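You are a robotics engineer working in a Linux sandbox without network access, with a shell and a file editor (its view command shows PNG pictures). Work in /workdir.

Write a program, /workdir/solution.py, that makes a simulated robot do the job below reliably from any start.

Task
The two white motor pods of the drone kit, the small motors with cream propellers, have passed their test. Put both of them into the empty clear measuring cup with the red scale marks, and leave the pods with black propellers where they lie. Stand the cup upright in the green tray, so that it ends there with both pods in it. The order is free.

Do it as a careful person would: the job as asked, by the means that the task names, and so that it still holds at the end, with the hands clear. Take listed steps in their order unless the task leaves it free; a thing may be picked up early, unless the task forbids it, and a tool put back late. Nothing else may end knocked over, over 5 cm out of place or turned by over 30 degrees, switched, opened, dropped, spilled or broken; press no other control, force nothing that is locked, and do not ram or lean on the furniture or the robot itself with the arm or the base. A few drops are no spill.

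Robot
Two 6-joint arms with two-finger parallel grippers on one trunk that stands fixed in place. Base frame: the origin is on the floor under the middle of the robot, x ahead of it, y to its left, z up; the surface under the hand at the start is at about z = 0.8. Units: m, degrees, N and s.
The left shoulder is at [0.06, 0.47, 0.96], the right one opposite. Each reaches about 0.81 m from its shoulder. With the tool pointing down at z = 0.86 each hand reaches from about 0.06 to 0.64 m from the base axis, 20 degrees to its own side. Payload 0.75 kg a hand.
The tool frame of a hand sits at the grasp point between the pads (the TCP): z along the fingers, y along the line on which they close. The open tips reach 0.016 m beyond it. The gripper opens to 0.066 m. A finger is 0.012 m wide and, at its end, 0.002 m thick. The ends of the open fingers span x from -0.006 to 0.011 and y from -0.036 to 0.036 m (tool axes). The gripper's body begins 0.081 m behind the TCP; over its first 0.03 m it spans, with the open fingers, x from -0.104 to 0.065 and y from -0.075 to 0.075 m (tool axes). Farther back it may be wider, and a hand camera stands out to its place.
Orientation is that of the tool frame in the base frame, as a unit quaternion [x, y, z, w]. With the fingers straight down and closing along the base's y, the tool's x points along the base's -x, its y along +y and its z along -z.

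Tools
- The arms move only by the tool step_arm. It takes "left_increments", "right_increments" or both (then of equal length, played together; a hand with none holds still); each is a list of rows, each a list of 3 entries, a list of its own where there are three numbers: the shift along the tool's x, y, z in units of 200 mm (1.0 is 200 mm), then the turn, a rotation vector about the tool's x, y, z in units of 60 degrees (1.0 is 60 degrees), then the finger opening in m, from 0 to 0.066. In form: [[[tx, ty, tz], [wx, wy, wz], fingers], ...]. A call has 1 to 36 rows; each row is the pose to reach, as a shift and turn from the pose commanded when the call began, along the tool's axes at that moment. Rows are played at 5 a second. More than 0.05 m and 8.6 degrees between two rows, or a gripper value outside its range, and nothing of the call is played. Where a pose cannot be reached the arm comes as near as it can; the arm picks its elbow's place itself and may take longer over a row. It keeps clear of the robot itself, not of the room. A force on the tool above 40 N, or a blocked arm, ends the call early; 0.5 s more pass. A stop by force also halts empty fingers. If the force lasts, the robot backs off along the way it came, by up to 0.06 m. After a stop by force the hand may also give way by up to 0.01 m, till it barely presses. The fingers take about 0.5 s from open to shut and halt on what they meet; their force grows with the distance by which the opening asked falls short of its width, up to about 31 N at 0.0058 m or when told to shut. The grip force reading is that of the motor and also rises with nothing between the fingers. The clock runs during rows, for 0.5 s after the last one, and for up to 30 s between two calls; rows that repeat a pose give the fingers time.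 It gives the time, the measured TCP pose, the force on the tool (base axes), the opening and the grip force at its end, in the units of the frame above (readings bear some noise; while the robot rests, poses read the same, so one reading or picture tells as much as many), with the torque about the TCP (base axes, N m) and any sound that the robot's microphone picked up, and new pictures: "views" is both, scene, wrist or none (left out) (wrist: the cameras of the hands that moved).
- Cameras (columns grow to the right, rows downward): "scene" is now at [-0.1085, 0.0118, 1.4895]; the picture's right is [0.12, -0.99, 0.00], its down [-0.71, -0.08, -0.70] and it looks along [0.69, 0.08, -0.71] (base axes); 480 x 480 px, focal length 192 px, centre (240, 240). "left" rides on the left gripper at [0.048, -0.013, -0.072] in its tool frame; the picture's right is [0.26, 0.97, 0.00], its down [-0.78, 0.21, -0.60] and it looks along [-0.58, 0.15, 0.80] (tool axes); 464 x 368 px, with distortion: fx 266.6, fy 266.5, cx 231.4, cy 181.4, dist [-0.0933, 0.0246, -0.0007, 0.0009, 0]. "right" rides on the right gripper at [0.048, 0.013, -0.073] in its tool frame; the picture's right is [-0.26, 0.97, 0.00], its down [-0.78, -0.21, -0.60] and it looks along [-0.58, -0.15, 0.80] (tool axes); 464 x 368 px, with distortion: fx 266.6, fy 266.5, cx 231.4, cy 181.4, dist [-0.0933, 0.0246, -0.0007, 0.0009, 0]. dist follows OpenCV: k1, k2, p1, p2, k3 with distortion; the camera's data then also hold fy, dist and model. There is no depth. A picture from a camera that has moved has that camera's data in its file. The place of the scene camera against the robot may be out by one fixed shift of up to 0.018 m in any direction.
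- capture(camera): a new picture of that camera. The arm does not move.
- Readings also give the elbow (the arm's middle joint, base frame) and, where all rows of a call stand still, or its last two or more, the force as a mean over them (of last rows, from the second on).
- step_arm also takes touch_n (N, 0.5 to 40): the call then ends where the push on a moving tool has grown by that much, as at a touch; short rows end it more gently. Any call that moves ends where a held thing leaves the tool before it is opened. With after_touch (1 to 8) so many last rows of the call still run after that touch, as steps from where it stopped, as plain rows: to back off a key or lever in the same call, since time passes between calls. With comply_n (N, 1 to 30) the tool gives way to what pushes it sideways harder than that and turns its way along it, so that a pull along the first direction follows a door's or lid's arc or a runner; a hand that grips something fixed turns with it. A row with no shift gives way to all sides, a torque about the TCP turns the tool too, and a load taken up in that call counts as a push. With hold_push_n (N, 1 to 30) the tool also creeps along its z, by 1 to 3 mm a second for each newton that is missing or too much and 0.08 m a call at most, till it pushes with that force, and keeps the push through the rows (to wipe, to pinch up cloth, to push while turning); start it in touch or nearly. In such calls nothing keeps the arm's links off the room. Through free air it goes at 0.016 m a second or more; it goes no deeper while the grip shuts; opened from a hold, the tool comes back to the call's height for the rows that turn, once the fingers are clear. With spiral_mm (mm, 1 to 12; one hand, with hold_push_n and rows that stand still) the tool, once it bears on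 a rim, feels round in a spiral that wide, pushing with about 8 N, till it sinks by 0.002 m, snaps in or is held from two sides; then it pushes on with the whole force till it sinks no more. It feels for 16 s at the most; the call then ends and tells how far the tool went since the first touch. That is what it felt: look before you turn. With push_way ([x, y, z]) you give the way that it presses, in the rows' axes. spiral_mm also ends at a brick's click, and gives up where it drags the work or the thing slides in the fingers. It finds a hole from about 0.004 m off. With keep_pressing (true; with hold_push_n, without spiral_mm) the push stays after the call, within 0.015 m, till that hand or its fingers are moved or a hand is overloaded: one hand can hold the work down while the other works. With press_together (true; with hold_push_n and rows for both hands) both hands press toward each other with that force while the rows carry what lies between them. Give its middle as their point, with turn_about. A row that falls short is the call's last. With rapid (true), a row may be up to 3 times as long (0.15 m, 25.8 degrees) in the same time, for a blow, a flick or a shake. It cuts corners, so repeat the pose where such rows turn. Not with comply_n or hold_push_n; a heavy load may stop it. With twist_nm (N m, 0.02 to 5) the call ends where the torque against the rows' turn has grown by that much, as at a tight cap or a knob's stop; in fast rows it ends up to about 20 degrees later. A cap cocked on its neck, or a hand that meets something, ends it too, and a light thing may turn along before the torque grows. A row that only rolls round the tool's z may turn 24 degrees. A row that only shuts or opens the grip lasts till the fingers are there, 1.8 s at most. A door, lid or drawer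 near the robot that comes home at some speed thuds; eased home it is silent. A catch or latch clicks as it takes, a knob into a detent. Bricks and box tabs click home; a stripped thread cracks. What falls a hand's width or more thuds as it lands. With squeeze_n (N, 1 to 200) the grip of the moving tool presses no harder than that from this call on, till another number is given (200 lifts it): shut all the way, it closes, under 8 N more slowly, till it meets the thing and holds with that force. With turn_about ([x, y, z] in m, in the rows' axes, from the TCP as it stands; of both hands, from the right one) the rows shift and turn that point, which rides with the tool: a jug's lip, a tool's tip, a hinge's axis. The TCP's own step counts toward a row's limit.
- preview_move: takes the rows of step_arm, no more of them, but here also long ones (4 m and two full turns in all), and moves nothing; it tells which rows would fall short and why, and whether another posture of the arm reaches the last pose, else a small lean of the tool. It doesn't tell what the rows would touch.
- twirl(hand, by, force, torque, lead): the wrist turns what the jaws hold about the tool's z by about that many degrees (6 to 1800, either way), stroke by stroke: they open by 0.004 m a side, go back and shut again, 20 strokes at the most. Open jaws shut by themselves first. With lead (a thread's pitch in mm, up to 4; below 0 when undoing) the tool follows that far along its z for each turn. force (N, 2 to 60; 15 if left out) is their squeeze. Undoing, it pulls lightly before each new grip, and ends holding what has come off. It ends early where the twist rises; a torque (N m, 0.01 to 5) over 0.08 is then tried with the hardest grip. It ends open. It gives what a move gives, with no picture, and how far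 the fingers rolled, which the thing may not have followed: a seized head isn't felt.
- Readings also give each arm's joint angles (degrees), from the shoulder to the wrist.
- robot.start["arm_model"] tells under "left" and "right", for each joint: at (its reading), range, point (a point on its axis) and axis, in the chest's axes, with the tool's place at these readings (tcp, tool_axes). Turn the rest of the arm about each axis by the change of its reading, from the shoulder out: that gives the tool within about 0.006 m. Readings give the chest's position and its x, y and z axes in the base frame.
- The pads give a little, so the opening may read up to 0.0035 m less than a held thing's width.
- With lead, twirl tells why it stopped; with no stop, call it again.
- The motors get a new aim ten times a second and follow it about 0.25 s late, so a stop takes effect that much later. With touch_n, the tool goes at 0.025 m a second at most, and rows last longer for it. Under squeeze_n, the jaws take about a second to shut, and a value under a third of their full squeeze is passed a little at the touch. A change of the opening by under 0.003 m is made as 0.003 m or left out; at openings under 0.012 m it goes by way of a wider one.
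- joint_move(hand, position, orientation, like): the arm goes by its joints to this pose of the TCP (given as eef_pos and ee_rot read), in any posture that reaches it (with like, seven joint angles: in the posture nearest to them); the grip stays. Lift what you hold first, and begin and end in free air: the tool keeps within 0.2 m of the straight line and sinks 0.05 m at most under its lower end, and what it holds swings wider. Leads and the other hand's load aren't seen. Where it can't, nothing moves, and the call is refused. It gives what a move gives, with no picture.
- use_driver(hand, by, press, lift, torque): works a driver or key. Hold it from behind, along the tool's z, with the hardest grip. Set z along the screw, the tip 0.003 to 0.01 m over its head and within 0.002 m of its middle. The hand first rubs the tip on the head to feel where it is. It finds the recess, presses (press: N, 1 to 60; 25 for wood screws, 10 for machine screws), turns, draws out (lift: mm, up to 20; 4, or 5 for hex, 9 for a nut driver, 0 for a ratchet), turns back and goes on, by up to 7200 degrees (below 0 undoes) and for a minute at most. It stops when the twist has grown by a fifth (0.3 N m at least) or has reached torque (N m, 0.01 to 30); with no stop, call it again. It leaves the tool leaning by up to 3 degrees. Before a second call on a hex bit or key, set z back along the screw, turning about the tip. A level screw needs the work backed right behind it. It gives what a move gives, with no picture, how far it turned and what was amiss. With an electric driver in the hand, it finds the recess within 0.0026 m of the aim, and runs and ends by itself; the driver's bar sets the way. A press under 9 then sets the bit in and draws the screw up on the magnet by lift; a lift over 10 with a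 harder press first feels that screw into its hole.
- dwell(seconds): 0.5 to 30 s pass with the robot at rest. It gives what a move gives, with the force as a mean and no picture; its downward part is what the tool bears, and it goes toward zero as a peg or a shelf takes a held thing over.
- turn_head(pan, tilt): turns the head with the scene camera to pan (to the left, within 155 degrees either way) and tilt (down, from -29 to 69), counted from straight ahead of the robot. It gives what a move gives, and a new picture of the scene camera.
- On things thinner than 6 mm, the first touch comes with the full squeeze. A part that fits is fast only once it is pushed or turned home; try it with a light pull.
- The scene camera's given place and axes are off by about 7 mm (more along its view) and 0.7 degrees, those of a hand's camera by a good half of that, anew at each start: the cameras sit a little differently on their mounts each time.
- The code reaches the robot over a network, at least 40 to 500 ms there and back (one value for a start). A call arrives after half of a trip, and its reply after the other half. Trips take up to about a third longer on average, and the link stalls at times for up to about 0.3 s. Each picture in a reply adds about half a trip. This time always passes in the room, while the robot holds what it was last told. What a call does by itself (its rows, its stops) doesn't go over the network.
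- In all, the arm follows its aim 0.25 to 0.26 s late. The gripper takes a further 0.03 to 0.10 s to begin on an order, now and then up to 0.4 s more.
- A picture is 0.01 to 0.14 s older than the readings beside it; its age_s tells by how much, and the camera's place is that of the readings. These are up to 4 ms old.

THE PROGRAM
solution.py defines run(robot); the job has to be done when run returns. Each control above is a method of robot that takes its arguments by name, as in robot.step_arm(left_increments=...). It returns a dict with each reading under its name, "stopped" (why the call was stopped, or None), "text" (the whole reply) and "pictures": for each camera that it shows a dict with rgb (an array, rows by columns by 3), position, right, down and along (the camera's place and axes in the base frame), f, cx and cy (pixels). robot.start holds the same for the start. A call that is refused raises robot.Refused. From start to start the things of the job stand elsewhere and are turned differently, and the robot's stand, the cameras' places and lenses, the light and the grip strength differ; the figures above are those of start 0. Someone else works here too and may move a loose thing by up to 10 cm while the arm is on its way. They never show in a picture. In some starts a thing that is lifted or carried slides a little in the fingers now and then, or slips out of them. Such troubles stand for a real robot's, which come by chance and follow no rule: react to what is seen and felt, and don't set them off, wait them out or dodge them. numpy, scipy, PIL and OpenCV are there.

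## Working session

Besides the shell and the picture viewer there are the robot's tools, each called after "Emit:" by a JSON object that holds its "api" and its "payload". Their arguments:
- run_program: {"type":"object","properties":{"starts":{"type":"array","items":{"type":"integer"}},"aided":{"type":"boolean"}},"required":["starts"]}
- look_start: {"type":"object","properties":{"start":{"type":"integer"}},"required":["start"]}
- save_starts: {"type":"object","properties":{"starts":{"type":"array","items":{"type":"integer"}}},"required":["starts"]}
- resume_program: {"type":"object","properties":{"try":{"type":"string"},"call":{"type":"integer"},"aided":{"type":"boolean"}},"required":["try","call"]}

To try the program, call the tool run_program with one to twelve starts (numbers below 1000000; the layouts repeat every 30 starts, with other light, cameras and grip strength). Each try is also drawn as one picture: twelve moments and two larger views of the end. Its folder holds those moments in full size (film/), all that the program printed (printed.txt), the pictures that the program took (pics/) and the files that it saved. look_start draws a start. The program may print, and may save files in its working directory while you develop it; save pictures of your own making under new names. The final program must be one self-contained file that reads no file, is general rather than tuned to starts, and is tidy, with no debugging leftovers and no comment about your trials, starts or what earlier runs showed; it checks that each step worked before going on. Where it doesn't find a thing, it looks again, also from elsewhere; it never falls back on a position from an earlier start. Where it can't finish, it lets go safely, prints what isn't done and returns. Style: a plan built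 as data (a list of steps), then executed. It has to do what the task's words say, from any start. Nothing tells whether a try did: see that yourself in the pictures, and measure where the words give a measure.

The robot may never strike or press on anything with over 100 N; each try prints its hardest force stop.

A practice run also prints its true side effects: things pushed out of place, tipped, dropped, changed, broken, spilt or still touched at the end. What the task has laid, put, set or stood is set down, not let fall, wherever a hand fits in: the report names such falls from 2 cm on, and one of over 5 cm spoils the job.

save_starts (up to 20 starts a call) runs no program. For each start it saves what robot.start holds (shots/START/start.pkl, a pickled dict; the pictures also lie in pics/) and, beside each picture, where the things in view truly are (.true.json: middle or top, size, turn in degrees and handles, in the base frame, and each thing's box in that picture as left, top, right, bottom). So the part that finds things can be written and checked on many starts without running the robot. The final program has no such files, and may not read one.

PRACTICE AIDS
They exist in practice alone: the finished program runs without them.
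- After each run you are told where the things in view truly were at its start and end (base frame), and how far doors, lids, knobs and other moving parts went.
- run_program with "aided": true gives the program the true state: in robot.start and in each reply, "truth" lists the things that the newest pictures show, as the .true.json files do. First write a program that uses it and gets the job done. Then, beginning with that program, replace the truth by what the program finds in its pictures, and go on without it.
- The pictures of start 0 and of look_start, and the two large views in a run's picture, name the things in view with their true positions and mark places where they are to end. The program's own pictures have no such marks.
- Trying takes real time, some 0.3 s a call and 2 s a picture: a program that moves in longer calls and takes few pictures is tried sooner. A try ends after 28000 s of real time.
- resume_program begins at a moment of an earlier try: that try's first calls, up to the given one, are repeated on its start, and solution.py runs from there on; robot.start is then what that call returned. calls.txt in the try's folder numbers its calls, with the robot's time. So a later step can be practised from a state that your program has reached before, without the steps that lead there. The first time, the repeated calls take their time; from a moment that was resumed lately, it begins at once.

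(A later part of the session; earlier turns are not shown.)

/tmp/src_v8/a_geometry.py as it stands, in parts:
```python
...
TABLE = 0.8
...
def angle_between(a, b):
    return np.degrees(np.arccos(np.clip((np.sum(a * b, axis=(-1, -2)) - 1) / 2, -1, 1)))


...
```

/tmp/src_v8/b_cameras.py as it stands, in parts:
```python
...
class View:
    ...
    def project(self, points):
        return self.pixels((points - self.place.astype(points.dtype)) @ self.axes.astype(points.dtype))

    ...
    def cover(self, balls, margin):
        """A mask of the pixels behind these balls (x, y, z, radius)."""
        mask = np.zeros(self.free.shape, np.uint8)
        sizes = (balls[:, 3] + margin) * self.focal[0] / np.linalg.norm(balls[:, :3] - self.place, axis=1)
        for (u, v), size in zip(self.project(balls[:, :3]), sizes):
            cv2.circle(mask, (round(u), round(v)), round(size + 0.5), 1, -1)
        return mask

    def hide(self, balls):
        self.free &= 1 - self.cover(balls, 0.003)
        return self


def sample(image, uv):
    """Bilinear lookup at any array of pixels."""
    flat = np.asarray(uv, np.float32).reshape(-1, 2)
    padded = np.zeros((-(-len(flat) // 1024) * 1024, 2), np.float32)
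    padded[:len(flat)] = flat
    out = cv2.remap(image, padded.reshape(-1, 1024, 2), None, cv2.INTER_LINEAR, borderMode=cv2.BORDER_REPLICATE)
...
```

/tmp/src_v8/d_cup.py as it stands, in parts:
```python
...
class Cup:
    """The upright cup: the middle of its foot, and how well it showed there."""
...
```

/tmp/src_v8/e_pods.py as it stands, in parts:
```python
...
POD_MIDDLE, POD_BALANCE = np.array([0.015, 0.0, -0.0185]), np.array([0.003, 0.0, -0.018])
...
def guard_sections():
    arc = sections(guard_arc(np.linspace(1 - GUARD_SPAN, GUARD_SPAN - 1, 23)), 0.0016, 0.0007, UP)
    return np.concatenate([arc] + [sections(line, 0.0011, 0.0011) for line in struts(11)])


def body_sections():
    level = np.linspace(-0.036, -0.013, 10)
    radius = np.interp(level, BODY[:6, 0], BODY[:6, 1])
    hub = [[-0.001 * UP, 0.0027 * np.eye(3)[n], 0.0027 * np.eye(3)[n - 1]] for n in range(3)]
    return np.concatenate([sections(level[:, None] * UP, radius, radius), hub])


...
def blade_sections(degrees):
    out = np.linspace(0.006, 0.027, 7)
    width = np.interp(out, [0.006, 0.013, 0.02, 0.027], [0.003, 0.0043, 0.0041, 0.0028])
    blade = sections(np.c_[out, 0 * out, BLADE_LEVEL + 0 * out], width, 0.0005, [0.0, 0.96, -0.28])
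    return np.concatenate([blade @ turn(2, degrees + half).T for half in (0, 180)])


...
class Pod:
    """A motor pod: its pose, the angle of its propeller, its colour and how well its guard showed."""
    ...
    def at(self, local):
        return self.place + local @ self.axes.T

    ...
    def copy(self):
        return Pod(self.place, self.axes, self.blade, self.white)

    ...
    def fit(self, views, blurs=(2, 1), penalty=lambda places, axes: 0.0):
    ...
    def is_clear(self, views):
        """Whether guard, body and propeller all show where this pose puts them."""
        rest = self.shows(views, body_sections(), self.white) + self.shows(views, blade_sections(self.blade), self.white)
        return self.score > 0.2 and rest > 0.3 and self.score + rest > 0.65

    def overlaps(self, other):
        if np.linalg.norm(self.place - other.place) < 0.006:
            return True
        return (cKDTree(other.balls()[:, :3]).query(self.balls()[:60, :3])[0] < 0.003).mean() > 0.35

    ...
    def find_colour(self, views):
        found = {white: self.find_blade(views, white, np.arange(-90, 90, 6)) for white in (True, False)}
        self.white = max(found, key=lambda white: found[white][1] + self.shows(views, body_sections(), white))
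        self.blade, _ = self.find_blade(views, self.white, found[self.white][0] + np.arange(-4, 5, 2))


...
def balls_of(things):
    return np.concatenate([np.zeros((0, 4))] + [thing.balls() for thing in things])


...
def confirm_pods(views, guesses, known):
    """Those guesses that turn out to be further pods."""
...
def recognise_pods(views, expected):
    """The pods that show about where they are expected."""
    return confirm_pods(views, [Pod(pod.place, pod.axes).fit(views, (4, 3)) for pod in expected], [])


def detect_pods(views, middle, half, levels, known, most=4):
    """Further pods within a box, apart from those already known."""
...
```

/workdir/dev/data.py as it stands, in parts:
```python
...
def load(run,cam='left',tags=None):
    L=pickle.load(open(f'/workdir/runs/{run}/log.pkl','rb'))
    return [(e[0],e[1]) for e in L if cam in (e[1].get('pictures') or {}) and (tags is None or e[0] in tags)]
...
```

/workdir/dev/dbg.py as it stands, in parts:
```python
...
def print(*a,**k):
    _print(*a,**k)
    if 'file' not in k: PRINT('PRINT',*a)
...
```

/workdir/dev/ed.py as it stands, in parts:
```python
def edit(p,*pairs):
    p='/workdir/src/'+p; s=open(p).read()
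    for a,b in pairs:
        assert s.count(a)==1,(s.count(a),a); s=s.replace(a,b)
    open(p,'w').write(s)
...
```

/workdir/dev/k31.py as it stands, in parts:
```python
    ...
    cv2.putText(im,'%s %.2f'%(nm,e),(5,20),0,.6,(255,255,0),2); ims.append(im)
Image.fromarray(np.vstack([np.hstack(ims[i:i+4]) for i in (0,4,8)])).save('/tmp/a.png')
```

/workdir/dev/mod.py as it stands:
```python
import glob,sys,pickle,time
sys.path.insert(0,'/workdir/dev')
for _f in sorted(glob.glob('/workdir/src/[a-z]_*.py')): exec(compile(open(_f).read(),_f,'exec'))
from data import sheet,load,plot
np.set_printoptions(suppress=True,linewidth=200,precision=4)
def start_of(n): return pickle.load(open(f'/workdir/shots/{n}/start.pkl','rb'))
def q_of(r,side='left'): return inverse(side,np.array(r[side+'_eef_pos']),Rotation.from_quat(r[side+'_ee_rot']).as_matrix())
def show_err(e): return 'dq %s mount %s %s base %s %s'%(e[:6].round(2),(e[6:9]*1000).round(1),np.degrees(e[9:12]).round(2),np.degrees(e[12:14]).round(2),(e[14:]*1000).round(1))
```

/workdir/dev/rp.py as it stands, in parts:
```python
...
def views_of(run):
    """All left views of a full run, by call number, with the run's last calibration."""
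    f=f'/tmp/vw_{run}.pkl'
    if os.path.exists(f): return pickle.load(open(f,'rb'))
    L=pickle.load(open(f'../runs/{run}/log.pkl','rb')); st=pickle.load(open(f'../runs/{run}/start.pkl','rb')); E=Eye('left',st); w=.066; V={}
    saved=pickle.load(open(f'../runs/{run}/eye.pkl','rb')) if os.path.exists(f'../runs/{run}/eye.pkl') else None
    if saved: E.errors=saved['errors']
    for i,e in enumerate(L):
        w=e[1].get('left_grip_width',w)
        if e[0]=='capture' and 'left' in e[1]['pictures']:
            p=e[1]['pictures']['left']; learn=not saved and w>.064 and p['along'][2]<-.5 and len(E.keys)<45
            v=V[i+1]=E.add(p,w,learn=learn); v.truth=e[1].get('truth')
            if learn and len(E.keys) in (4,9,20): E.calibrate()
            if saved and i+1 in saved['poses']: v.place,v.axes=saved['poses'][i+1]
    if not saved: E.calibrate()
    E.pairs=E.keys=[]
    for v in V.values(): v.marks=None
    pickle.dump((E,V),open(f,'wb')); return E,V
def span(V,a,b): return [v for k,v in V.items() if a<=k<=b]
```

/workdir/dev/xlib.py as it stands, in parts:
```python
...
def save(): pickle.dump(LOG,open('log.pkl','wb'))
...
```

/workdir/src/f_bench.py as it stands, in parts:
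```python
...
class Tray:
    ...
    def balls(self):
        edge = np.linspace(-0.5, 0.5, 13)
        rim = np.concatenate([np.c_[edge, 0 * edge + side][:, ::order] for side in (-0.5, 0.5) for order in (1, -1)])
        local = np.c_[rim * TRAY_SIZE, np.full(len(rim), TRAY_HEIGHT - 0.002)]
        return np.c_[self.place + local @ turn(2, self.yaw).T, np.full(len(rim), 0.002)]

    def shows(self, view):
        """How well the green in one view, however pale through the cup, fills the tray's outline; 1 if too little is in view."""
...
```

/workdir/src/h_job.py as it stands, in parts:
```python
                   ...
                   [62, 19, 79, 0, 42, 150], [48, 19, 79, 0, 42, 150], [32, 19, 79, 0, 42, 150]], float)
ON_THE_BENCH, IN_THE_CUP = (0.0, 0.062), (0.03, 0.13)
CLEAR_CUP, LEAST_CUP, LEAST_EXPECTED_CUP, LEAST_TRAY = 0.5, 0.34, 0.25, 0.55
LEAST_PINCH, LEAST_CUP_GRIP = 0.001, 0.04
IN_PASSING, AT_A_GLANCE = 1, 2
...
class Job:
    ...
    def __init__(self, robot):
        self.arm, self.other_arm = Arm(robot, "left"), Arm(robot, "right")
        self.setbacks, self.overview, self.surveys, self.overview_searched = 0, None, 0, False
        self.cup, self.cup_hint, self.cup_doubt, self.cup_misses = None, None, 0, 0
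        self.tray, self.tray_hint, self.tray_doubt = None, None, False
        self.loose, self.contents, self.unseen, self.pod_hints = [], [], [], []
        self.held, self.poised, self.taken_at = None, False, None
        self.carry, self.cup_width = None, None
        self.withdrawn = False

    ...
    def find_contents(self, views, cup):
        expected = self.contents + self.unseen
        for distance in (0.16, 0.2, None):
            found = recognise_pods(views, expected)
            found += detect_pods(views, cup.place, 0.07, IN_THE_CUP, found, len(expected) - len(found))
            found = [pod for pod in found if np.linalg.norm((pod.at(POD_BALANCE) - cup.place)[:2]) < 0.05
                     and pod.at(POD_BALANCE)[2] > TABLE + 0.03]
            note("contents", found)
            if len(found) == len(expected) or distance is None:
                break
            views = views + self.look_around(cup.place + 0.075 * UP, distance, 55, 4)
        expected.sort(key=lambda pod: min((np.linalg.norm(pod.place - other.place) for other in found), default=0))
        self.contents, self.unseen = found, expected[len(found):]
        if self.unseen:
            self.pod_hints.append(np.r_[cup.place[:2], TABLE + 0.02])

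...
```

```bash
cd /workdir; cat src/e_pods.py
```

```text
# ---------------------------------------------------------------- the pods
# A pod's frame has its origin at the propeller's hub, z along the shaft and x toward the middle of the guard.

GUARD_RADIUS, GUARD_LEVEL, GUARD_SPAN, BLADE_LEVEL, SLEEVE_LEVEL = 0.034, 0.002, 55.0, -0.0015, -0.028
POD_MIDDLE, POD_BALANCE = np.array([0.015, 0.0, -0.0185]), np.array([0.003, 0.0, -0.018])
BODY = np.array([[-39, 3.9], [-36, 4.6], [-31, 5.1], [-26, 5.4], [-20, 5.5], [-15, 5.7], [-11, 3.7], [-7, 3.7]]) / 1000
LEAST_HELD = 0.1


def guard_arc(degrees):
    a = np.radians(degrees)
    return np.stack([GUARD_RADIUS * np.cos(a), GUARD_RADIUS * np.sin(a), GUARD_LEVEL + 0 * a], -1)


def struts(count):
    t = np.linspace(0.08, 0.96, count)[:, None]
    curve = np.hstack([(1 - t) ** 3, 3 * t * (1 - t) ** 2, 3 * t * t * (1 - t), t ** 3]) @ np.array(
        [[3.2, 6.2, -18.8], [11.3, 9.2, -14.4], [26.0, 14.1, -18.4], [30.0, 15.4, 1.2]]) / 1000
    return [curve, curve * [1, -1, 1]]


def sections(line, width, depth, across=(0.1, 1.0, 0.2)):
    """Elliptic cross-sections along a line: the middle and two half axes of each."""
    way = unit(np.gradient(line, axis=0))
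    second = unit(np.cross(way, across))
    return np.stack([line, np.cross(second, way) * np.reshape(width, (-1, 1)), second * np.reshape(depth, (-1, 1))], 1)


def guard_sections():
    arc = sections(guard_arc(np.linspace(1 - GUARD_SPAN, GUARD_SPAN - 1, 23)), 0.0016, 0.0007, UP)
    return np.concatenate([arc] + [sections(line, 0.0011, 0.0011) for line in struts(11)])


def body_sections():
    level = np.linspace(-0.036, -0.013, 10)
    radius = np.interp(level, BODY[:6, 0], BODY[:6, 1])
    hub = [[-0.001 * UP, 0.0027 * np.eye(3)[n], 0.0027 * np.eye(3)[n - 1]] for n in range(3)]
    return np.concatenate([sections(level[:, None] * UP, radius, radius), hub])


def clamp_sections(toward):
    """The black band round the body, on the side that faces this way."""
    a = np.arctan2(toward[1], toward[0]) + np.radians(np.linspace(-60, 60, 9))
    return sections(np.c_[0.0058 * np.cos(a), 0.0058 * np.sin(a), -0.0227 + 0 * a], 0.0006, 0.0006, UP)


def blade_sections(degrees):
    out = np.linspace(0.006, 0.027, 7)
    width = np.interp(out, [0.006, 0.013, 0.02, 0.027], [0.003, 0.0043, 0.0041, 0.0028])
    blade = sections(np.c_[out, 0 * out, BLADE_LEVEL + 0 * out], width, 0.0005, [0.0, 0.96, -0.28])
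    return np.concatenate([blade @ turn(2, degrees + half).T for half in (0, 180)])


def pod_balls(blade):
    """The pod as small balls (x, y, z, radius); the first 25 are the guard's arc, the last 16 the propeller."""
    out = np.r_[np.linspace(-0.0283, -0.005, 8), np.linspace(0.005, 0.0283, 8)]
    parts = [(guard_arc(np.linspace(-GUARD_SPAN, GUARD_SPAN, 25)), 0.0012), (np.concatenate(struts(13)), 0.0012),
             (BODY[:, :1] * UP, BODY[:, 1]), (-0.001 * UP[None], 0.0026),
             (out[:, None] * turn(2, blade)[:, 0] + BLADE_LEVEL * UP, 0.0022)]
    return np.concatenate([np.c_[middles, np.broadcast_to(radius, len(middles))] for middles, radius in parts])


def climb(score, spread, rounds, count=96):
    """Random search, from zeros, for the few numbers with the best score."""
    chance, mean, scatter = np.random.default_rng(0), np.zeros(len(spread)), np.diag(np.square(spread))
    for _ in range(rounds):
        tries = chance.multivariate_normal(mean, scatter, count, method="eigh")
        best = tries[np.argsort(-score(tries))[:count // 8]]
        scatter, mean = 0.45 * scatter + 0.55 * (best - mean).T @ (best - mean) / len(best), best.mean(0)
    return mean


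@lru_cache(28)
def dark_and_pale(view, blur):
    """Two measures of each pixel: one high for black things, one high for white and cream things."""
    r, g, b = np.moveaxis(view.rgb.astype(np.float32), -1, 0)
    tones = np.stack([-np.log(0.1 * r + 0.4 * g + 0.5 * b + 10), 1.6 * np.log(r + 20) - 0.6 * np.log(b + 20)], -1)
    return cv2.GaussianBlur(tones, (0, 0), 0.55 * blur)


class Pod:
    """A motor pod: its pose, the angle of its propeller, its colour and how well its guard showed."""

    def __init__(self, place, axes, blade=0.0, white=None):
        self.place, self.axes, self.blade, self.white, self.score = place, axes, blade, white, 0.0

    def at(self, local):
        return self.place + local @ self.axes.T

    def balls(self):
        balls = pod_balls(self.blade)
        return np.c_[self.at(balls[:, :3]), balls[:, 3]]

    def copy(self):
        return Pod(self.place, self.axes, self.blade, self.white)

    def carried(self, pose):
        """The same pod, taken from the frame with this pose into the frame around it."""
        return Pod(pose[0] + pose[1] @ self.place, pose[1] @ self.axes, self.blade, self.white)

    def nudged(self, by):
        axes = self.axes @ spin(by[..., 3:] / 0.025)
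        return self.at(POD_MIDDLE) + by[..., :3] - axes @ POD_MIDDLE, axes

    def keep_near(self, spread, point=None):
        """A penalty for poses away from this one, and a stiffer one for moving a point that is held."""
        marks = np.array([[0.0, 0.0, -0.035], [0.02, 0.028, 0.0], [0.02, -0.028, 0.0]])
        if point is not None:
            marks = np.r_[marks, [(point - self.place) @ self.axes] * 6]
        start = self.at(marks)

        def penalty(places, axes):
            moved = np.linalg.norm(places[:, None] + marks @ flipped(axes) - start, axis=-1)
            return 0.008 * np.log1p((moved / spread) ** 2).sum(1)
        return penalty

    def outline(self, view, parts, blur):
        """Points just outside and just inside both edges of each cross-section, as this view sees it."""
        ray = parts[:, 0] - (view.place - self.place) @ self.axes
        across = unit(np.cross(unit(np.cross(parts[:, 1], parts[:, 2])), ray))
        half = np.hypot((across * parts[:, 1]).sum(1), (across * parts[:, 2]).sum(1))
        pixel = blur * np.linalg.norm(ray, axis=1) / view.focal[0]
        inside, outside = np.maximum(half - pixel, 0), np.maximum(half, 0.6 * pixel) + pixel
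        return (parts[:, 0] + np.stack([-outside, -inside, inside, outside])[..., None] * across).astype(np.float32)

    def matcher(self, views, parts, pale, blur):
        """A function that tells for many nudges how well these parts then stand out from their background."""
        outlines = [self.outline(view, parts, blur).reshape(-1, 3) for view in views]

        def match(by):
            places, axes = self.nudged(by)
            total, count = 0.0, 0.0
            for view, outline in zip(views, outlines):
                local = outline @ (flipped(axes) @ view.axes).astype(np.float32)
                local += ((places - view.place) @ view.axes)[:, None]
                uv = view.pixels(local).reshape(len(by), 4, -1, 2)
                tones = sample(dark_and_pale(view, blur), uv)
                tone = np.where(pale, tones[..., 1], tones[..., 0])
                a, b = np.tanh(2 * (tone[:, 1] - tone[:, 0])), np.tanh(2 * (tone[:, 2] - tone[:, 3]))
                seen = view.sees(uv[:, 0]) & view.sees(uv[:, 3])
                total, count = total + ((a + b + 2 * np.minimum(a, b)) / 4 * seen).mean(1), count + seen.mean(1)
            return total / (0.75 * count + 0.25 * max(count.max(), 0.4 * len(views)))
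        return match

    def shows(self, views, parts, pale):
        return float(self.matcher(views, parts, pale, 1)(np.zeros((1, 6)))[0])

    def parts(self):
        parts = guard_sections()
        guard = len(parts)
        if self.white is not None:
            parts = np.concatenate([parts, body_sections(), blade_sections(self.blade)])
        return parts, (np.arange(len(parts)) >= guard) & bool(self.white)

    def fit(self, views, blurs=(2, 1), penalty=lambda places, axes: 0.0):
        for blur in blurs:
            match = self.matcher(views, *self.parts(), blur)
            by = climb(lambda by: match(by) - penalty(*self.nudged(by)), [0.0006 * blur] * 6,
                       7 if len(views) > 3 else 16)
            self.place, self.axes = self.nudged(by)
        self.score = self.shows(views, guard_sections(), False)
        return self

    def is_clear(self, views):
        """Whether guard, body and propeller all show where this pose puts them."""
        rest = self.shows(views, body_sections(), self.white) + self.shows(views, blade_sections(self.blade), self.white)
        return self.score > 0.2 and rest > 0.3 and self.score + rest > 0.65

    def overlaps(self, other):
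        if np.linalg.norm(self.place - other.place) < 0.006:
            return True
        return (cKDTree(other.balls()[:, :3]).query(self.balls()[:60, :3])[0] < 0.003).mean() > 0.35

    def find_blade(self, views, white, angles):
        """The best of these propeller angles for a pod of this colour, and how well it shows."""
        scores = [self.shows(views, blade_sections(angle), white) for angle in angles]
        return float(angles[np.argmax(scores)]), max(scores)

    def find_colour(self, views):
        found = {white: self.find_blade(views, white, np.arange(-90, 90, 6)) for white in (True, False)}
        self.white = max(found, key=lambda white: found[white][1] + self.shows(views, body_sections(), white))
        self.blade, _ = self.find_blade(views, self.white, found[self.white][0] + np.arange(-4, 5, 2))


class Pinched(Pod):
    """A white pod in the tool frame, held by its guard, which can slide and roll between the pads but stays between them."""

    SLACK = np.array([0.0015, 0.0004, 0.001, 0.002, 0.003])

    def __init__(self, pod):
        degrees = np.arange(-GUARD_SPAN, GUARD_SPAN + 1)
        arc = pod.at(guard_arc(degrees))
        nearest = np.argmin(np.abs(arc[:, 0]) + 0.3 * np.abs(arc[:, 2] - TIP + 0.003))
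        flatten = spin(np.cross(pod.axes[:, 2], [0.0, np.sign(pod.axes[1, 2]), 0.0]))
        super().__init__(arc[nearest] * [1, 0, 1] + flatten @ (pod.place - arc[nearest]), flatten @ pod.axes, pod.blade, True)
        self.pinched = degrees[nearest]

    def nudged(self, by):
        pivot, tangent = self.at(guard_arc(self.pinched)), self.axes @ turn(2, self.pinched)[:, 1]
        swing = spin(by[..., 3:4] / 0.03 * np.eye(3)[1]) @ spin(by[..., 4:5] / 0.03 * tangent)
        return pivot + by[..., :3] + swing @ (self.place - pivot), swing @ self.axes

    def follow(self, view):
        """Take the pose that a view, given in the tool frame, shows, if it shows the pod at all."""
        body, total = body_sections(), np.zeros(5)
        parts = [(guard_sections(), False, 2), (clamp_sections((view.place - self.place) @ self.axes), False, 2),
                 (body[:-3], True, 2), (body[-3:], True, 1)]
        for blur in (5, 3, 1.7, 1):
            matchers = [(self.matcher([view], part, pale, blur), weight / 7) for part, pale, weight in parts]

            def match(by):
                return sum(weight * matcher(by) for matcher, weight in matchers)
            total += climb(lambda by: match(total + by) - 0.03 * np.log1p(((total + by) / self.SLACK) ** 2).sum(1),
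                           self.SLACK * blur / 3.5, 9, 160)
        self.score = float(match(total[None])[0])
        if self.score > LEAST_HELD:
            self.place, self.axes = self.nudged(total)


def balls_of(things):
    return np.concatenate([np.zeros((0, 4))] + [thing.balls() for thing in things])


def stands_out(tone, size):
    """By how much things narrower than size pixels rise above what is around them."""
    return cv2.morphologyEx(tone, cv2.MORPH_TOPHAT, cv2.getStructuringElement(cv2.MORPH_ELLIPSE, (size, size)))


def thin_dark_lines(view):
    return np.clip((stands_out(dark_and_pale(view, 1)[..., 0], 7) - 0.06) / 0.4, 0, 1)


def pod_clues(view, known):
    """How much each pixel looks like a guard and like a white body; what belongs to known pods is played down."""
    clues = np.dstack([thin_dark_lines(view), np.clip(stands_out(dark_and_pale(view, 2)[..., 1], 23) / 0.9, 0, 1)])
    return np.where(view.cover(balls_of(known), 0.001)[..., None], np.minimum(clues, np.float32(0.3)), clues)


def guess_pods(views, low, high, known, white, chance):
    """Likely poses of pods in a box: arcs through places that look dark and thin from all sides, with a white body if asked."""
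    step = 0.0013
    grid = np.stack(np.meshgrid(*[np.arange(a, b, step, np.float32) for a, b in zip(low, high)], indexing="ij"), -1)
    total, seen = 0.0, np.float32(0)
    for view in views:
        uv = view.project(grid)
        visible = view.sees(uv)[..., None]
        total, seen = total + visible * sample(pod_clues(view, known), uv), seen + visible
    lines, bodies = np.moveaxis(total / np.maximum(seen + 0.3, 0.5 * len(views) + 1), -1, 0)
    thickest = ndimage.maximum_filter(lines, 3)
    peaks = np.flatnonzero(lines >= thickest - 0.04)
    points = grid.reshape(-1, 3)[peaks[np.argsort(-lines.ravel()[peaks])[:1500]]]
    lines, bodies = np.pad(np.maximum(lines, thickest - 0.15) ** 2, 1), np.pad(white * 0.5 * bodies ** 2, 1)

    def value(volume, spots):
        index = np.clip(np.rint((spots - low) / step).astype(int) + 1, 0, np.array(volume.shape) - 1)
        return volume[index[..., 0], index[..., 1], index[..., 2]]

    pairs = cKDTree(points).query_pairs(0.054, output_type="ndarray")
    a, b = points[pairs[chance.permutation(len(pairs))[:200000]].T]
    half = np.linalg.norm(b - a, axis=1) / 2
    a, b, half = (v[half > 0.018][:40000] for v in (a, b, half))
    y = unit(b - a)
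    first, swing = unit(np.cross(y, chance.normal(size=y.shape))), np.radians(np.arange(0, 360, 15))[:, None, None]
    x = np.cos(swing) * first + np.sin(swing) * np.cross(y, first)
    hubs = (a + b) / 2 - x * np.sqrt(GUARD_RADIUS ** 2 - half ** 2)[:, None]
    x, y, hubs = x.reshape(-1, 3), np.broadcast_to(y, x.shape).reshape(-1, 3), hubs.reshape(-1, 3)
    for degrees, keep in (([-14, 0, 14], 30000), (np.linspace(-40, 40, 15), 1500)):
        score = sum(value(lines, hubs + along * x + across * y) for along, across, _ in guard_arc(np.array(degrees)))
        shaft = (SLEEVE_LEVEL - GUARD_LEVEL) * np.cross(x, y)
        score = score / len(degrees) + np.maximum(value(bodies, hubs + shaft), value(bodies, hubs - shaft))
        x, y, hubs = (v[np.argsort(-score)[:keep]] for v in (x, y, hubs))
    turns = np.array([turn(2, degrees) @ turn(0, flip) for degrees in range(-24, 25, 4) for flip in (0, 180)])
    axes = (np.stack([x, y, np.cross(x, y)], -1)[:, None] @ turns).reshape(-1, 3, 3)
    places = np.repeat(hubs, len(turns), 0) - GUARD_LEVEL * axes[..., 2]
    score = sum(value(lines, places + axes @ point) for point in guard_sections()[:, 0]) / len(guard_sections())
    score += 0.5 * value(bodies, places + SLEEVE_LEVEL * axes[..., 2])
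    score[places[:, 2] + np.minimum(axes[:, 2, 2] * BODY[0, 0], 0) < TABLE - 0.004] = 0
    guesses = []
    while len(guesses) < 12 and len(score) and score.max() > 0:
        best = np.argmax(score)
        guesses.append(Pod(places[best], axes[best]))
        score[(np.linalg.norm(places - places[best], axis=1) < 0.008) & (angle_between(axes, axes[best]) < 22)] = 0
    return guesses


def confirm_pods(views, guesses, known):
    """Those guesses that turn out to be further pods."""
    pods = list(known)
    for pod in sorted((guess.fit(views, (2,)) for guess in guesses), key=lambda pod: -pod.score):
        if pod.score > 0.1 and not any(pod.overlaps(other) for other in pods):
            pod.fit(views, (1,)).find_colour(views)
            if pod.fit(views, (1.5, 1)).is_clear(views) and not any(pod.overlaps(other) for other in pods):
                pods.append(pod)
    return pods[len(known):]


def recognise_pods(views, expected):
    """The pods that show about where they are expected."""
    return confirm_pods(views, [Pod(pod.place, pod.axes).fit(views, (4, 3)) for pod in expected], [])


def detect_pods(views, middle, half, levels, known, most=4):
    """Further pods within a box, apart from those already known."""
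    low, high = np.r_[middle[:2] - half, TABLE + levels[0]], np.r_[middle[:2] + half, TABLE + levels[1]]
    pods, chance, misses = [], np.random.default_rng(0), 0
    while misses < 3 and len(pods) < most:
        found = confirm_pods(views, guess_pods(views, low, high, known + pods, misses != 1, chance), known + pods)
        pods, misses = pods + found, misses + (not found)
    return sorted(pods, key=lambda pod: -pod.score)[:max(most, 0)]
```

```bash
cd /workdir/dev; cat > k33.py <<'E'
from rp import *
from PIL import Image
run='042_start100'; E,V=views_of(run); S=pickle.load(open(f'../runs/{run}/eye.pkl','rb'))
def P(d):
    p=Pod(d['place'],d['axes'],d['blade'],d['white']); p.score=d['score']; return p
N={(n,v[0]):v for n,v in S['notes']}
first=P(N[153,'contents'][1][0]); second=P(N[195,'contents'][1][0])
views=span(V,182,195); print(len(views))
print('as expected',first.shows(views,guard_sections(),False),first.shows(views,body_sections(),True),first.shows(views,blade_sections(first.blade),True),first.overlaps(second))
g=Pod(first.place,first.axes).fit(views,(4,3)); print('coarse',g.place-first.place,angle_between(g.axes,first.axes),g.score)
g.fit(views,(2,)); print(g.place-first.place,angle_between(g.axes,first.axes),g.score,g.overlaps(second))
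g=first.copy().fit(views,(2,1)); print('fine',g.place-first.place,angle_between(g.axes,first.axes),g.score,g.overlaps(second),g.is_clear(views))
ims=[]
for v in views+span(V,196,204)[:3]:
    c=v.project(first.at(POD_MIDDLE)[None])[0]; im=cv2.resize(v.rgb,None,fx=3,fy=3,interpolation=cv2.INTER_CUBIC)
    for u in v.project(first.balls()[:51,:3]): cv2.circle(im,(int(u[0]*3+1),int(u[1]*3+1)),1,(255,0,255),-1)
    x,y=np.clip((c*3).astype(int)-225,0,[464*3-450,368*3-450]); ims.append(im[y:y+450,x:x+450])
Image.fromarray(np.vstack([np.hstack(ims[i:i+4]) for i in (0,4)])).save('/tmp/a.png')
E
python k33.py
```

```text
5
as expected -0.050753367983776596 -0.09817540645599365 -0.035466099458356055 False
coarse [ 0.0012  0.0034 -0.001 ] 29.479046621237153 -0.008936265971764779
[ 0.0014  0.0032 -0.0014] 31.548276896631595 0.005146112175459423 False
fine [-0.0042 -0.0012  0.0056] 8.7291103593601 -0.02395148036404721 False False
```

View /tmp/a.png

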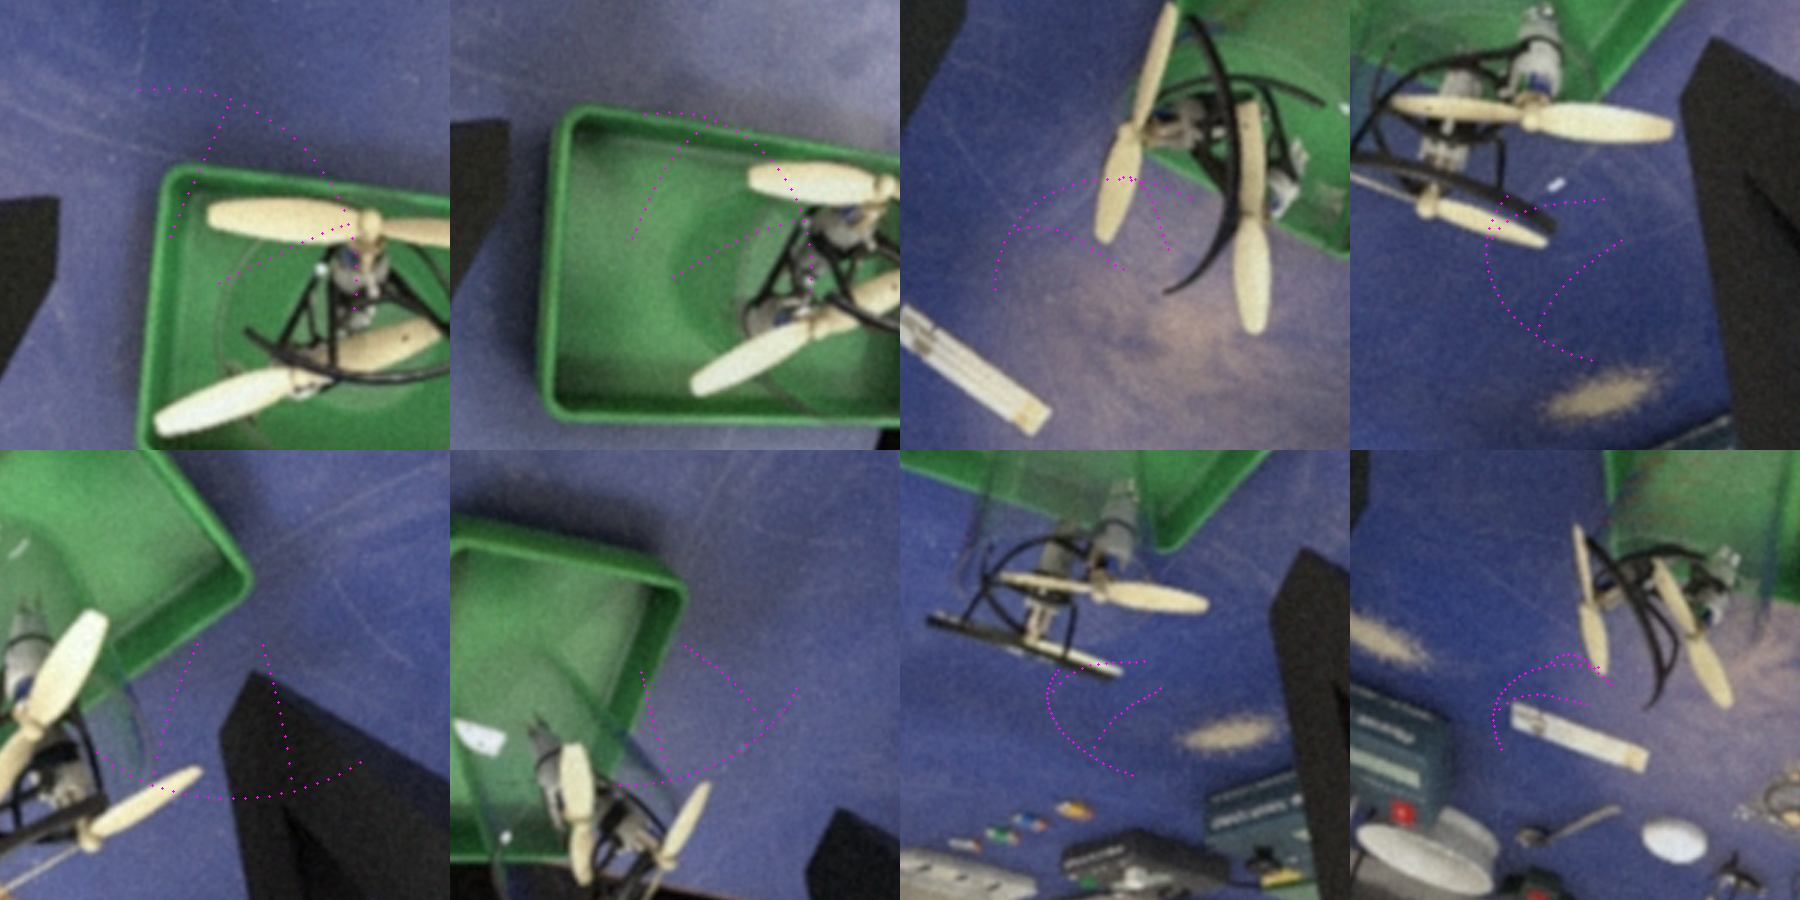

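```bash
cd /workdir/dev; cp ../runs/042_start100/eye.pkl /tmp/eye100.pkl; mv ../runs/042_start100/eye.pkl ../runs/042_start100/eye_right.pkl; rm /tmp/vw_042_start100.pkl
python - <<'E'
import re
s=open('k33.py').read()
s=s.replace("S=pickle.load(open(f'../runs/{run}/eye.pkl','rb'))","S=pickle.load(open('/tmp/eye100.pkl','rb'))")
s=s.replace("print('as expected'","""g=second.copy().fit(views,(5,4,3,2,1)); d=g.place-second.place; print('shift',d,g.score); first.place=first.place+d; second=g
pickle.dump((first,second),open('/tmp/p100.pkl','wb'))
print('as expected'""")
open('k33.py','w').write(s)
E
python k33.py
```

```text
5
shift [-0.0005  0.      0.0003] 0.3165250778198242
as expected 0.14242019653320312 0.1010852575302124 0.4800091743469238 False
coarse [ 0.0045 -0.0053 -0.0009] 22.77759760853325 0.13227393627166747
[ 0.0046 -0.0054 -0.001 ] 23.34917010904831 0.13885245323181153 False
fine [ 0.0006 -0.0001 -0.0002] 1.6436782353306805 0.15657298564910888 False False
```

View /tmp/a.png

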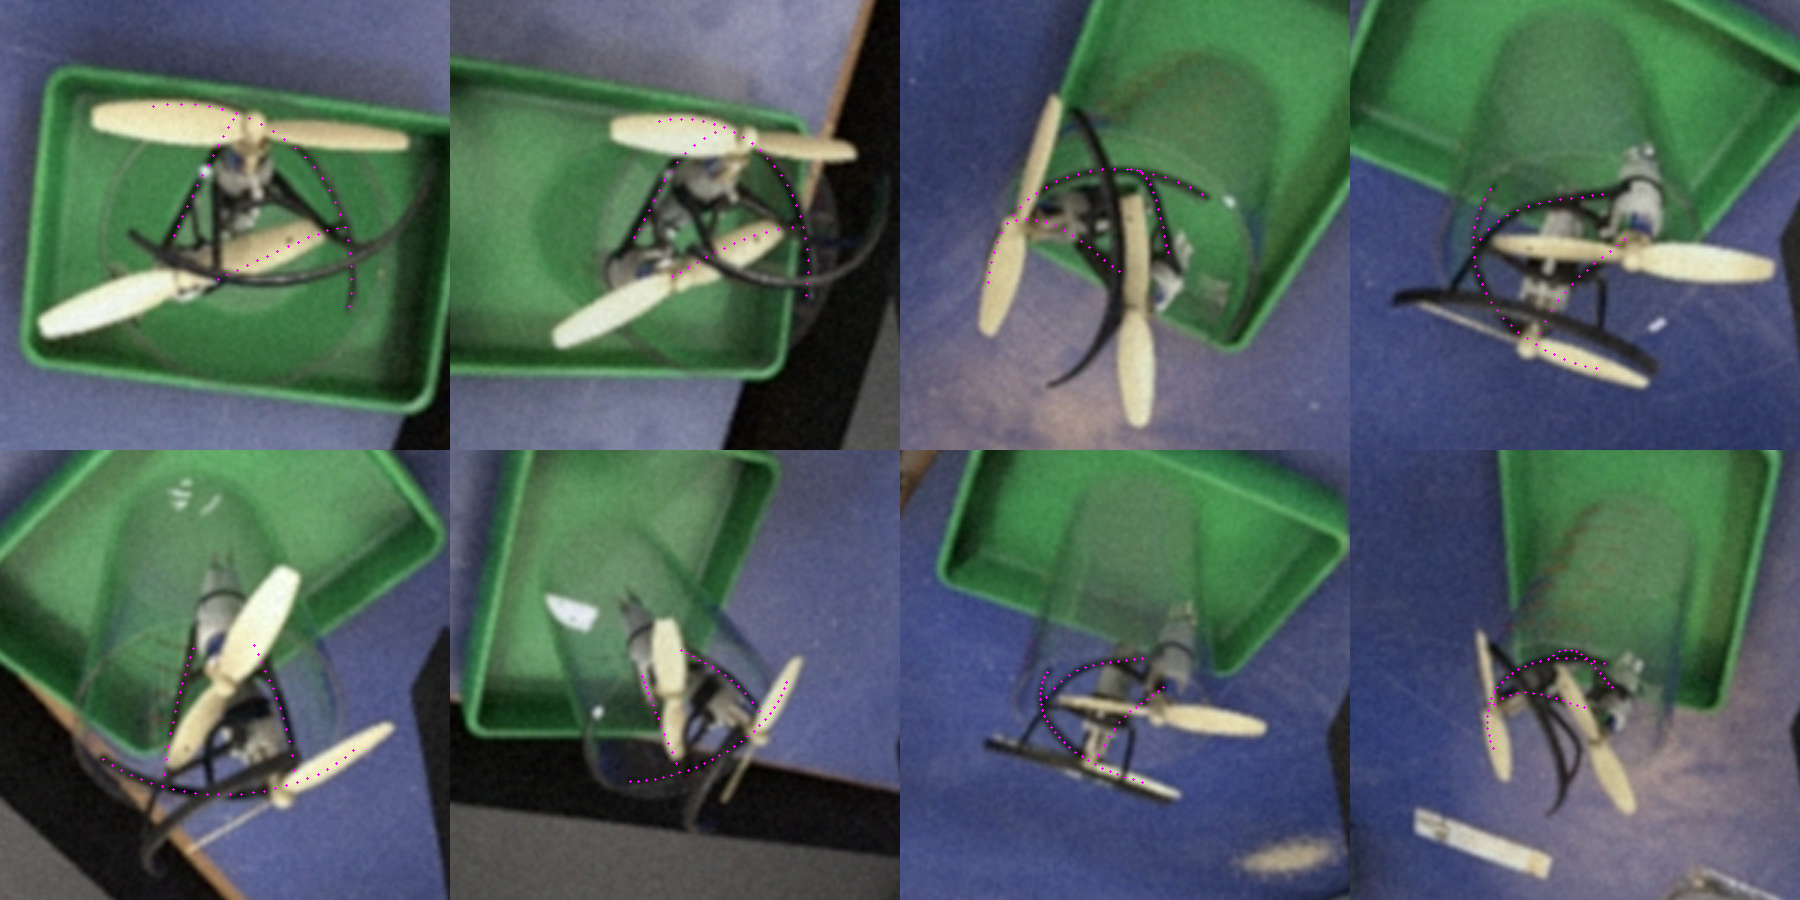

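```bash
cd /workdir/dev; cat > k34.py <<'E'
from rp import *
E,V=views_of('042_start100'); first,second=pickle.load(open('/tmp/p100.pkl','rb'))
def without(view,balls,m):
    v=copy.copy(view); v.free=view.free&(1-view.cover(balls,m)); return v
for a,b in ((182,195),(182,204),(182,213),(256,267),(256,276)):
  views=span(V,a,b)
  for m in (0,.001,.002,.003):
    W=[without(v,second.balls(),m) for v in views]
    g=Pod(first.place,first.axes).fit(W,(2,)); s1=g.score; g.fit(W,(1,)).find_colour(W); g.fit(W,(1.5,1))
    h=Pod(first.place,first.axes).fit(W,(4,3))
    print(len(views),m,'%.2f %.2f body %.2f blade %.2f'%(s1,g.score,g.shows(W,body_sections(),True),g.shows(W,blade_sections(g.blade),True)),g.is_clear(W),g.white,((g.place-first.place)*1000).round(1),'coarse',((h.place-first.place)*1000).round(1))
E
python k34.py
```

```text
5 0 0.35 0.40 body 0.02 blade 0.68 True True [ 0.   0.2 -0.4] coarse [ 4.5 -3.2 -0.5]
5 0.001 0.40 0.40 body 0.13 blade 0.75 True True [ 0.4 -0.2 -0.3] coarse [ 0.1 -0.1  0.9]
5 0.002 0.37 0.38 body 0.08 blade 0.75 True True [ 0.4 -0.3 -0.4] coarse [0.3 0.  0.4]
5 0.003 0.33 0.32 body 0.08 blade 0.75 True True [ 0.7 -0.4 -0.3] coarse [ 5.3 -4.4 -1.6]
9 0 0.28 0.33 body 0.06 blade 0.68 True True [ 0.1  0.2 -0.6] coarse [ 4.8 -2.3  0.3]
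9 0.001 0.29 0.30 body 0.11 blade 0.75 True True [ 0.4 -0.2 -0.5] coarse [ 4.7 -0.6 -1. ]
9 0.002 0.29 0.27 body 0.13 blade 0.74 True True [ 0.5 -0.3 -0.6] coarse [ 5.1 -3.8 -1.2]
9 0.003 0.27 0.26 body 0.13 blade 0.75 True True [ 0.7 -0.3 -0.5] coarse [ 3.2 -6.5 -0.1]
13 0 0.26 0.31 body 0.04 blade 0.69 True True [ 0.1  0.1 -0.7] coarse [ 5.  -2.1 -0.3]
13 0.001 0.28 0.26 body 0.15 blade 0.74 True True [ 0.4 -0.3 -0.5] coarse [ 5.1 -2.  -0.7]
13 0.002 0.26 0.23 body 0.13 blade 0.73 True True [ 0.8 -0.3 -0.5] coarse [ 5.  -3.1 -0.7]
13 0.003 0.24 0.23 body 0.13 blade 0.74 True True [ 0.8 -0.4 -0.6] coarse [ 3.7 -6.5  0.3]
6 0 0.36 0.38 body 0.09 blade 0.73 True True [ 0.3  0.3 -0.2] coarse [ 5.1 -4.6 -1.8]
6 0.001 0.38 0.37 body 0.08 blade 0.76 True True [ 0.5  0.2 -0.3] coarse [0.3 0.8 0.6]
6 0.002 0.34 0.34 body 0.08 blade 0.76 True True [ 0.6 -0.  -0.4] coarse [-0.   1.   0.9]
6 0.003 0.31 0.32 body 0.11 blade 0.74 True True [ 0.5  0.1 -0.2] coarse [0.2 0.3 1.6]
10 0 0.32 0.32 body 0.10 blade 0.70 True True [ 0.1  0.2 -0.5] coarse [ 4.8 -1.6 -0.3]
10 0.001 0.29 0.28 body 0.14 blade 0.74 True True [ 0.5 -0.1 -0.5] coarse [ 5.4 -2.1 -1.6]
10 0.002 0.26 0.27 body 0.11 blade 0.74 True True [ 0.4  0.1 -0.5] coarse [ 4.4 -2.8 -0.4]
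10 0.003 0.23 0.25 body 0.12 blade 0.74 True True [ 0.4  0.2 -0.1] coarse [ 5.  -3.3 -1.1]
```

```bash
cd /workdir/dev; python - <<'E'
from ed import *
edit('b_cameras.py',('''        self.free &= 1 - self.cover(balls, 0.003)
        return self
''','''        self.free &= 1 - self.cover(balls, 0.003)
        return self

    def without(self, balls):
        """A copy of the view that leaves out just what these balls cover."""
        view = copy.copy(self)
        view.free = self.free & (1 - self.cover(balls, 0.0005))
        return view
'''))
edit('e_pods.py',('''def recognise_pods(views, expected):
    """The pods that show about where they are expected."""
    return confirm_pods(views, [Pod(pod.place, pod.axes).fit(views, (4, 3)) for pod in expected], [])
''','''def recognise_pods(views, expected, known=()):
    """The pods, apart from those already known, that show where they are expected or close by."""
    guesses = [Pod(pod.place, pod.axes).fit(views, blurs) for pod in expected for blurs in ((), (4, 3))]
    return confirm_pods(views, guesses, known)[:len(expected) - len(known)]
'''),
('''    return sorted(pods, key=lambda pod: -pod.score)[:max(most, 0)]
''','''    return sorted(pods, key=lambda pod: -pod.score)[:max(most, 0)]


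def pods_in_cup(views, cup, expected):
    """The expected pods as they now lie in the cup. One that the other half hides is sought in what is left in sight."""
    found = []
    for _ in expected:
        found += recognise_pods(views, expected, found)
        found += detect_pods(views, cup.place, 0.07, IN_THE_CUP, found, len(expected) - len(found))
        if len(found) in (0, len(expected)):
            break
        views = [view.without(balls_of(found)) for view in views]
    balances = [pod.at(POD_BALANCE) for pod in found]
    return [pod for pod, at in zip(found, balances) if np.linalg.norm((at - cup.place)[:2]) < 0.05 and at[2] > TABLE + 0.03]
'''),
('LEAST_HELD = 0.1\n','ON_THE_BENCH, IN_THE_CUP = (0.0, 0.062), (0.03, 0.13)\nLEAST_HELD = 0.1\n'))
edit('h_job.py',('ON_THE_BENCH, IN_THE_CUP = (0.0, 0.062), (0.03, 0.13)\n',''),
('''            found = recognise_pods(views, expected)
            found += detect_pods(views, cup.place, 0.07, IN_THE_CUP, found, len(expected) - len(found))
            found = [pod for pod in found if np.linalg.norm((pod.at(POD_BALANCE) - cup.place)[:2]) < 0.05
                     and pod.at(POD_BALANCE)[2] > TABLE + 0.03]
''','''            found = pods_in_cup(views, cup, expected)
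'''))
E
cat > k35.py <<'E'
from rp import *
import os
def P(d):
    p=Pod(d['place'],d['axes'],d['blade'],d['white']); p.score=d['score']; return p
for run in sys.argv[1:]:
    E,V=views_of(run); S=pickle.load(open(f'../runs/{run}/eye.pkl' if os.path.exists(f'../runs/{run}/eye.pkl') else '/tmp/eye100.pkl','rb'))
    known=[]; last=0
    for n,v in S['notes']:
        if v[0]=='release': known=known+[P(v[1])]; last=n
        if v[0]=='cup': cup=Cup(v[1],v[2])
        if v[0]=='ready' and known and len(known)==2: known=[min(known,key=lambda p:p.place[2])]
        if v[0]=='contents' and last:
            views=span(V,last+1,n)[-5:]; t=time.time(); f=pods_in_cup(views,cup,known); old=[P(d) for d in v[1]]
            print(run,n,len(known),'->',len(f),'was',len(old),[round(p.score,2) for p in f],[round(min(np.linalg.norm(p.place-o.place) for o in old)*1000,1) for p in f],'%.1fs'%(time.time()-t))
            known=old; last=0
    os.remove(f'/tmp/vw_{run}.pkl')
E
python k35.py 042_start100 042_start97 042_start98 042_start99 042_start101 042_start102 042_start103 041_start93 041_start90 | sed 's/np.float64//g'
```

```text
042_start100 153 1 -> 1 was 1 [0.43] [(0.3)] 0.6s
042_start100 195 2 -> 2 was 1 [0.32, 0.43] [(0.5), (33.2)] 6.3s
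042_start97 162 1 -> 1 was 1 [0.57] [(0.1)] 0.4s
042_start97 203 2 -> 2 was 2 [0.48, 0.59] [(0.1), (0.0)] 2.7s
042_start98 129 1 -> 1 was 1 [0.54] [(0.2)] 0.4s
042_start98 165 2 -> 2 was 2 [0.57, 0.4] [(0.1), (0.1)] 0.7s
042_start98 208 2 -> 2 was 2 [0.51, 0.43] [(0.1), (0.1)] 0.7s
042_start99 211 1 -> 1 was 1 [0.59] [(0.1)] 0.4s
042_start99 247 2 -> 2 was 2 [0.58, 0.46] [(0.1), (0.1)] 0.7s
042_start99 286 2 -> 2 was 2 [0.54, 0.42] [(0.1), (0.2)] 0.7s
042_start101 140 1 -> 1 was 1 [0.49] [(0.2)] 0.4s
042_start101 179 2 -> 2 was 2 [0.37, 0.37] [(0.0), (0.1)] 0.7s
042_start102 179 1 -> 1 was 1 [0.59] [(0.2)] 0.4s
042_start102 219 2 -> 2 was 2 [0.47, 0.56] [(0.1), (0.1)] 2.8s
042_start103 163 1 -> 1 was 1 [0.63] [(0.1)] 0.4s
042_start103 202 2 -> 2 was 2 [0.52, 0.46] [(0.0), (0.0)] 0.7s
041_start93 203 1 -> 1 was 1 [0.64] [(0.2)] 0.4s
041_start93 240 2 -> 2 was 2 [0.5, 0.48] [(0.2), (0.2)] 0.7s
041_start93 276 2 -> 2 was 2 [0.5, 0.52] [(0.1), (0.1)] 0.7s
041_start93 318 2 -> 2 was 2 [0.61, 0.5] [(0.1), (0.0)] 0.7s
041_start90 171 1 -> 1 was 1 [0.51] [(0.1)] 0.4s
041_start90 211 2 -> 2 was 2 [0.43, 0.38] [(0.1), (0.1)] 0.7s
```

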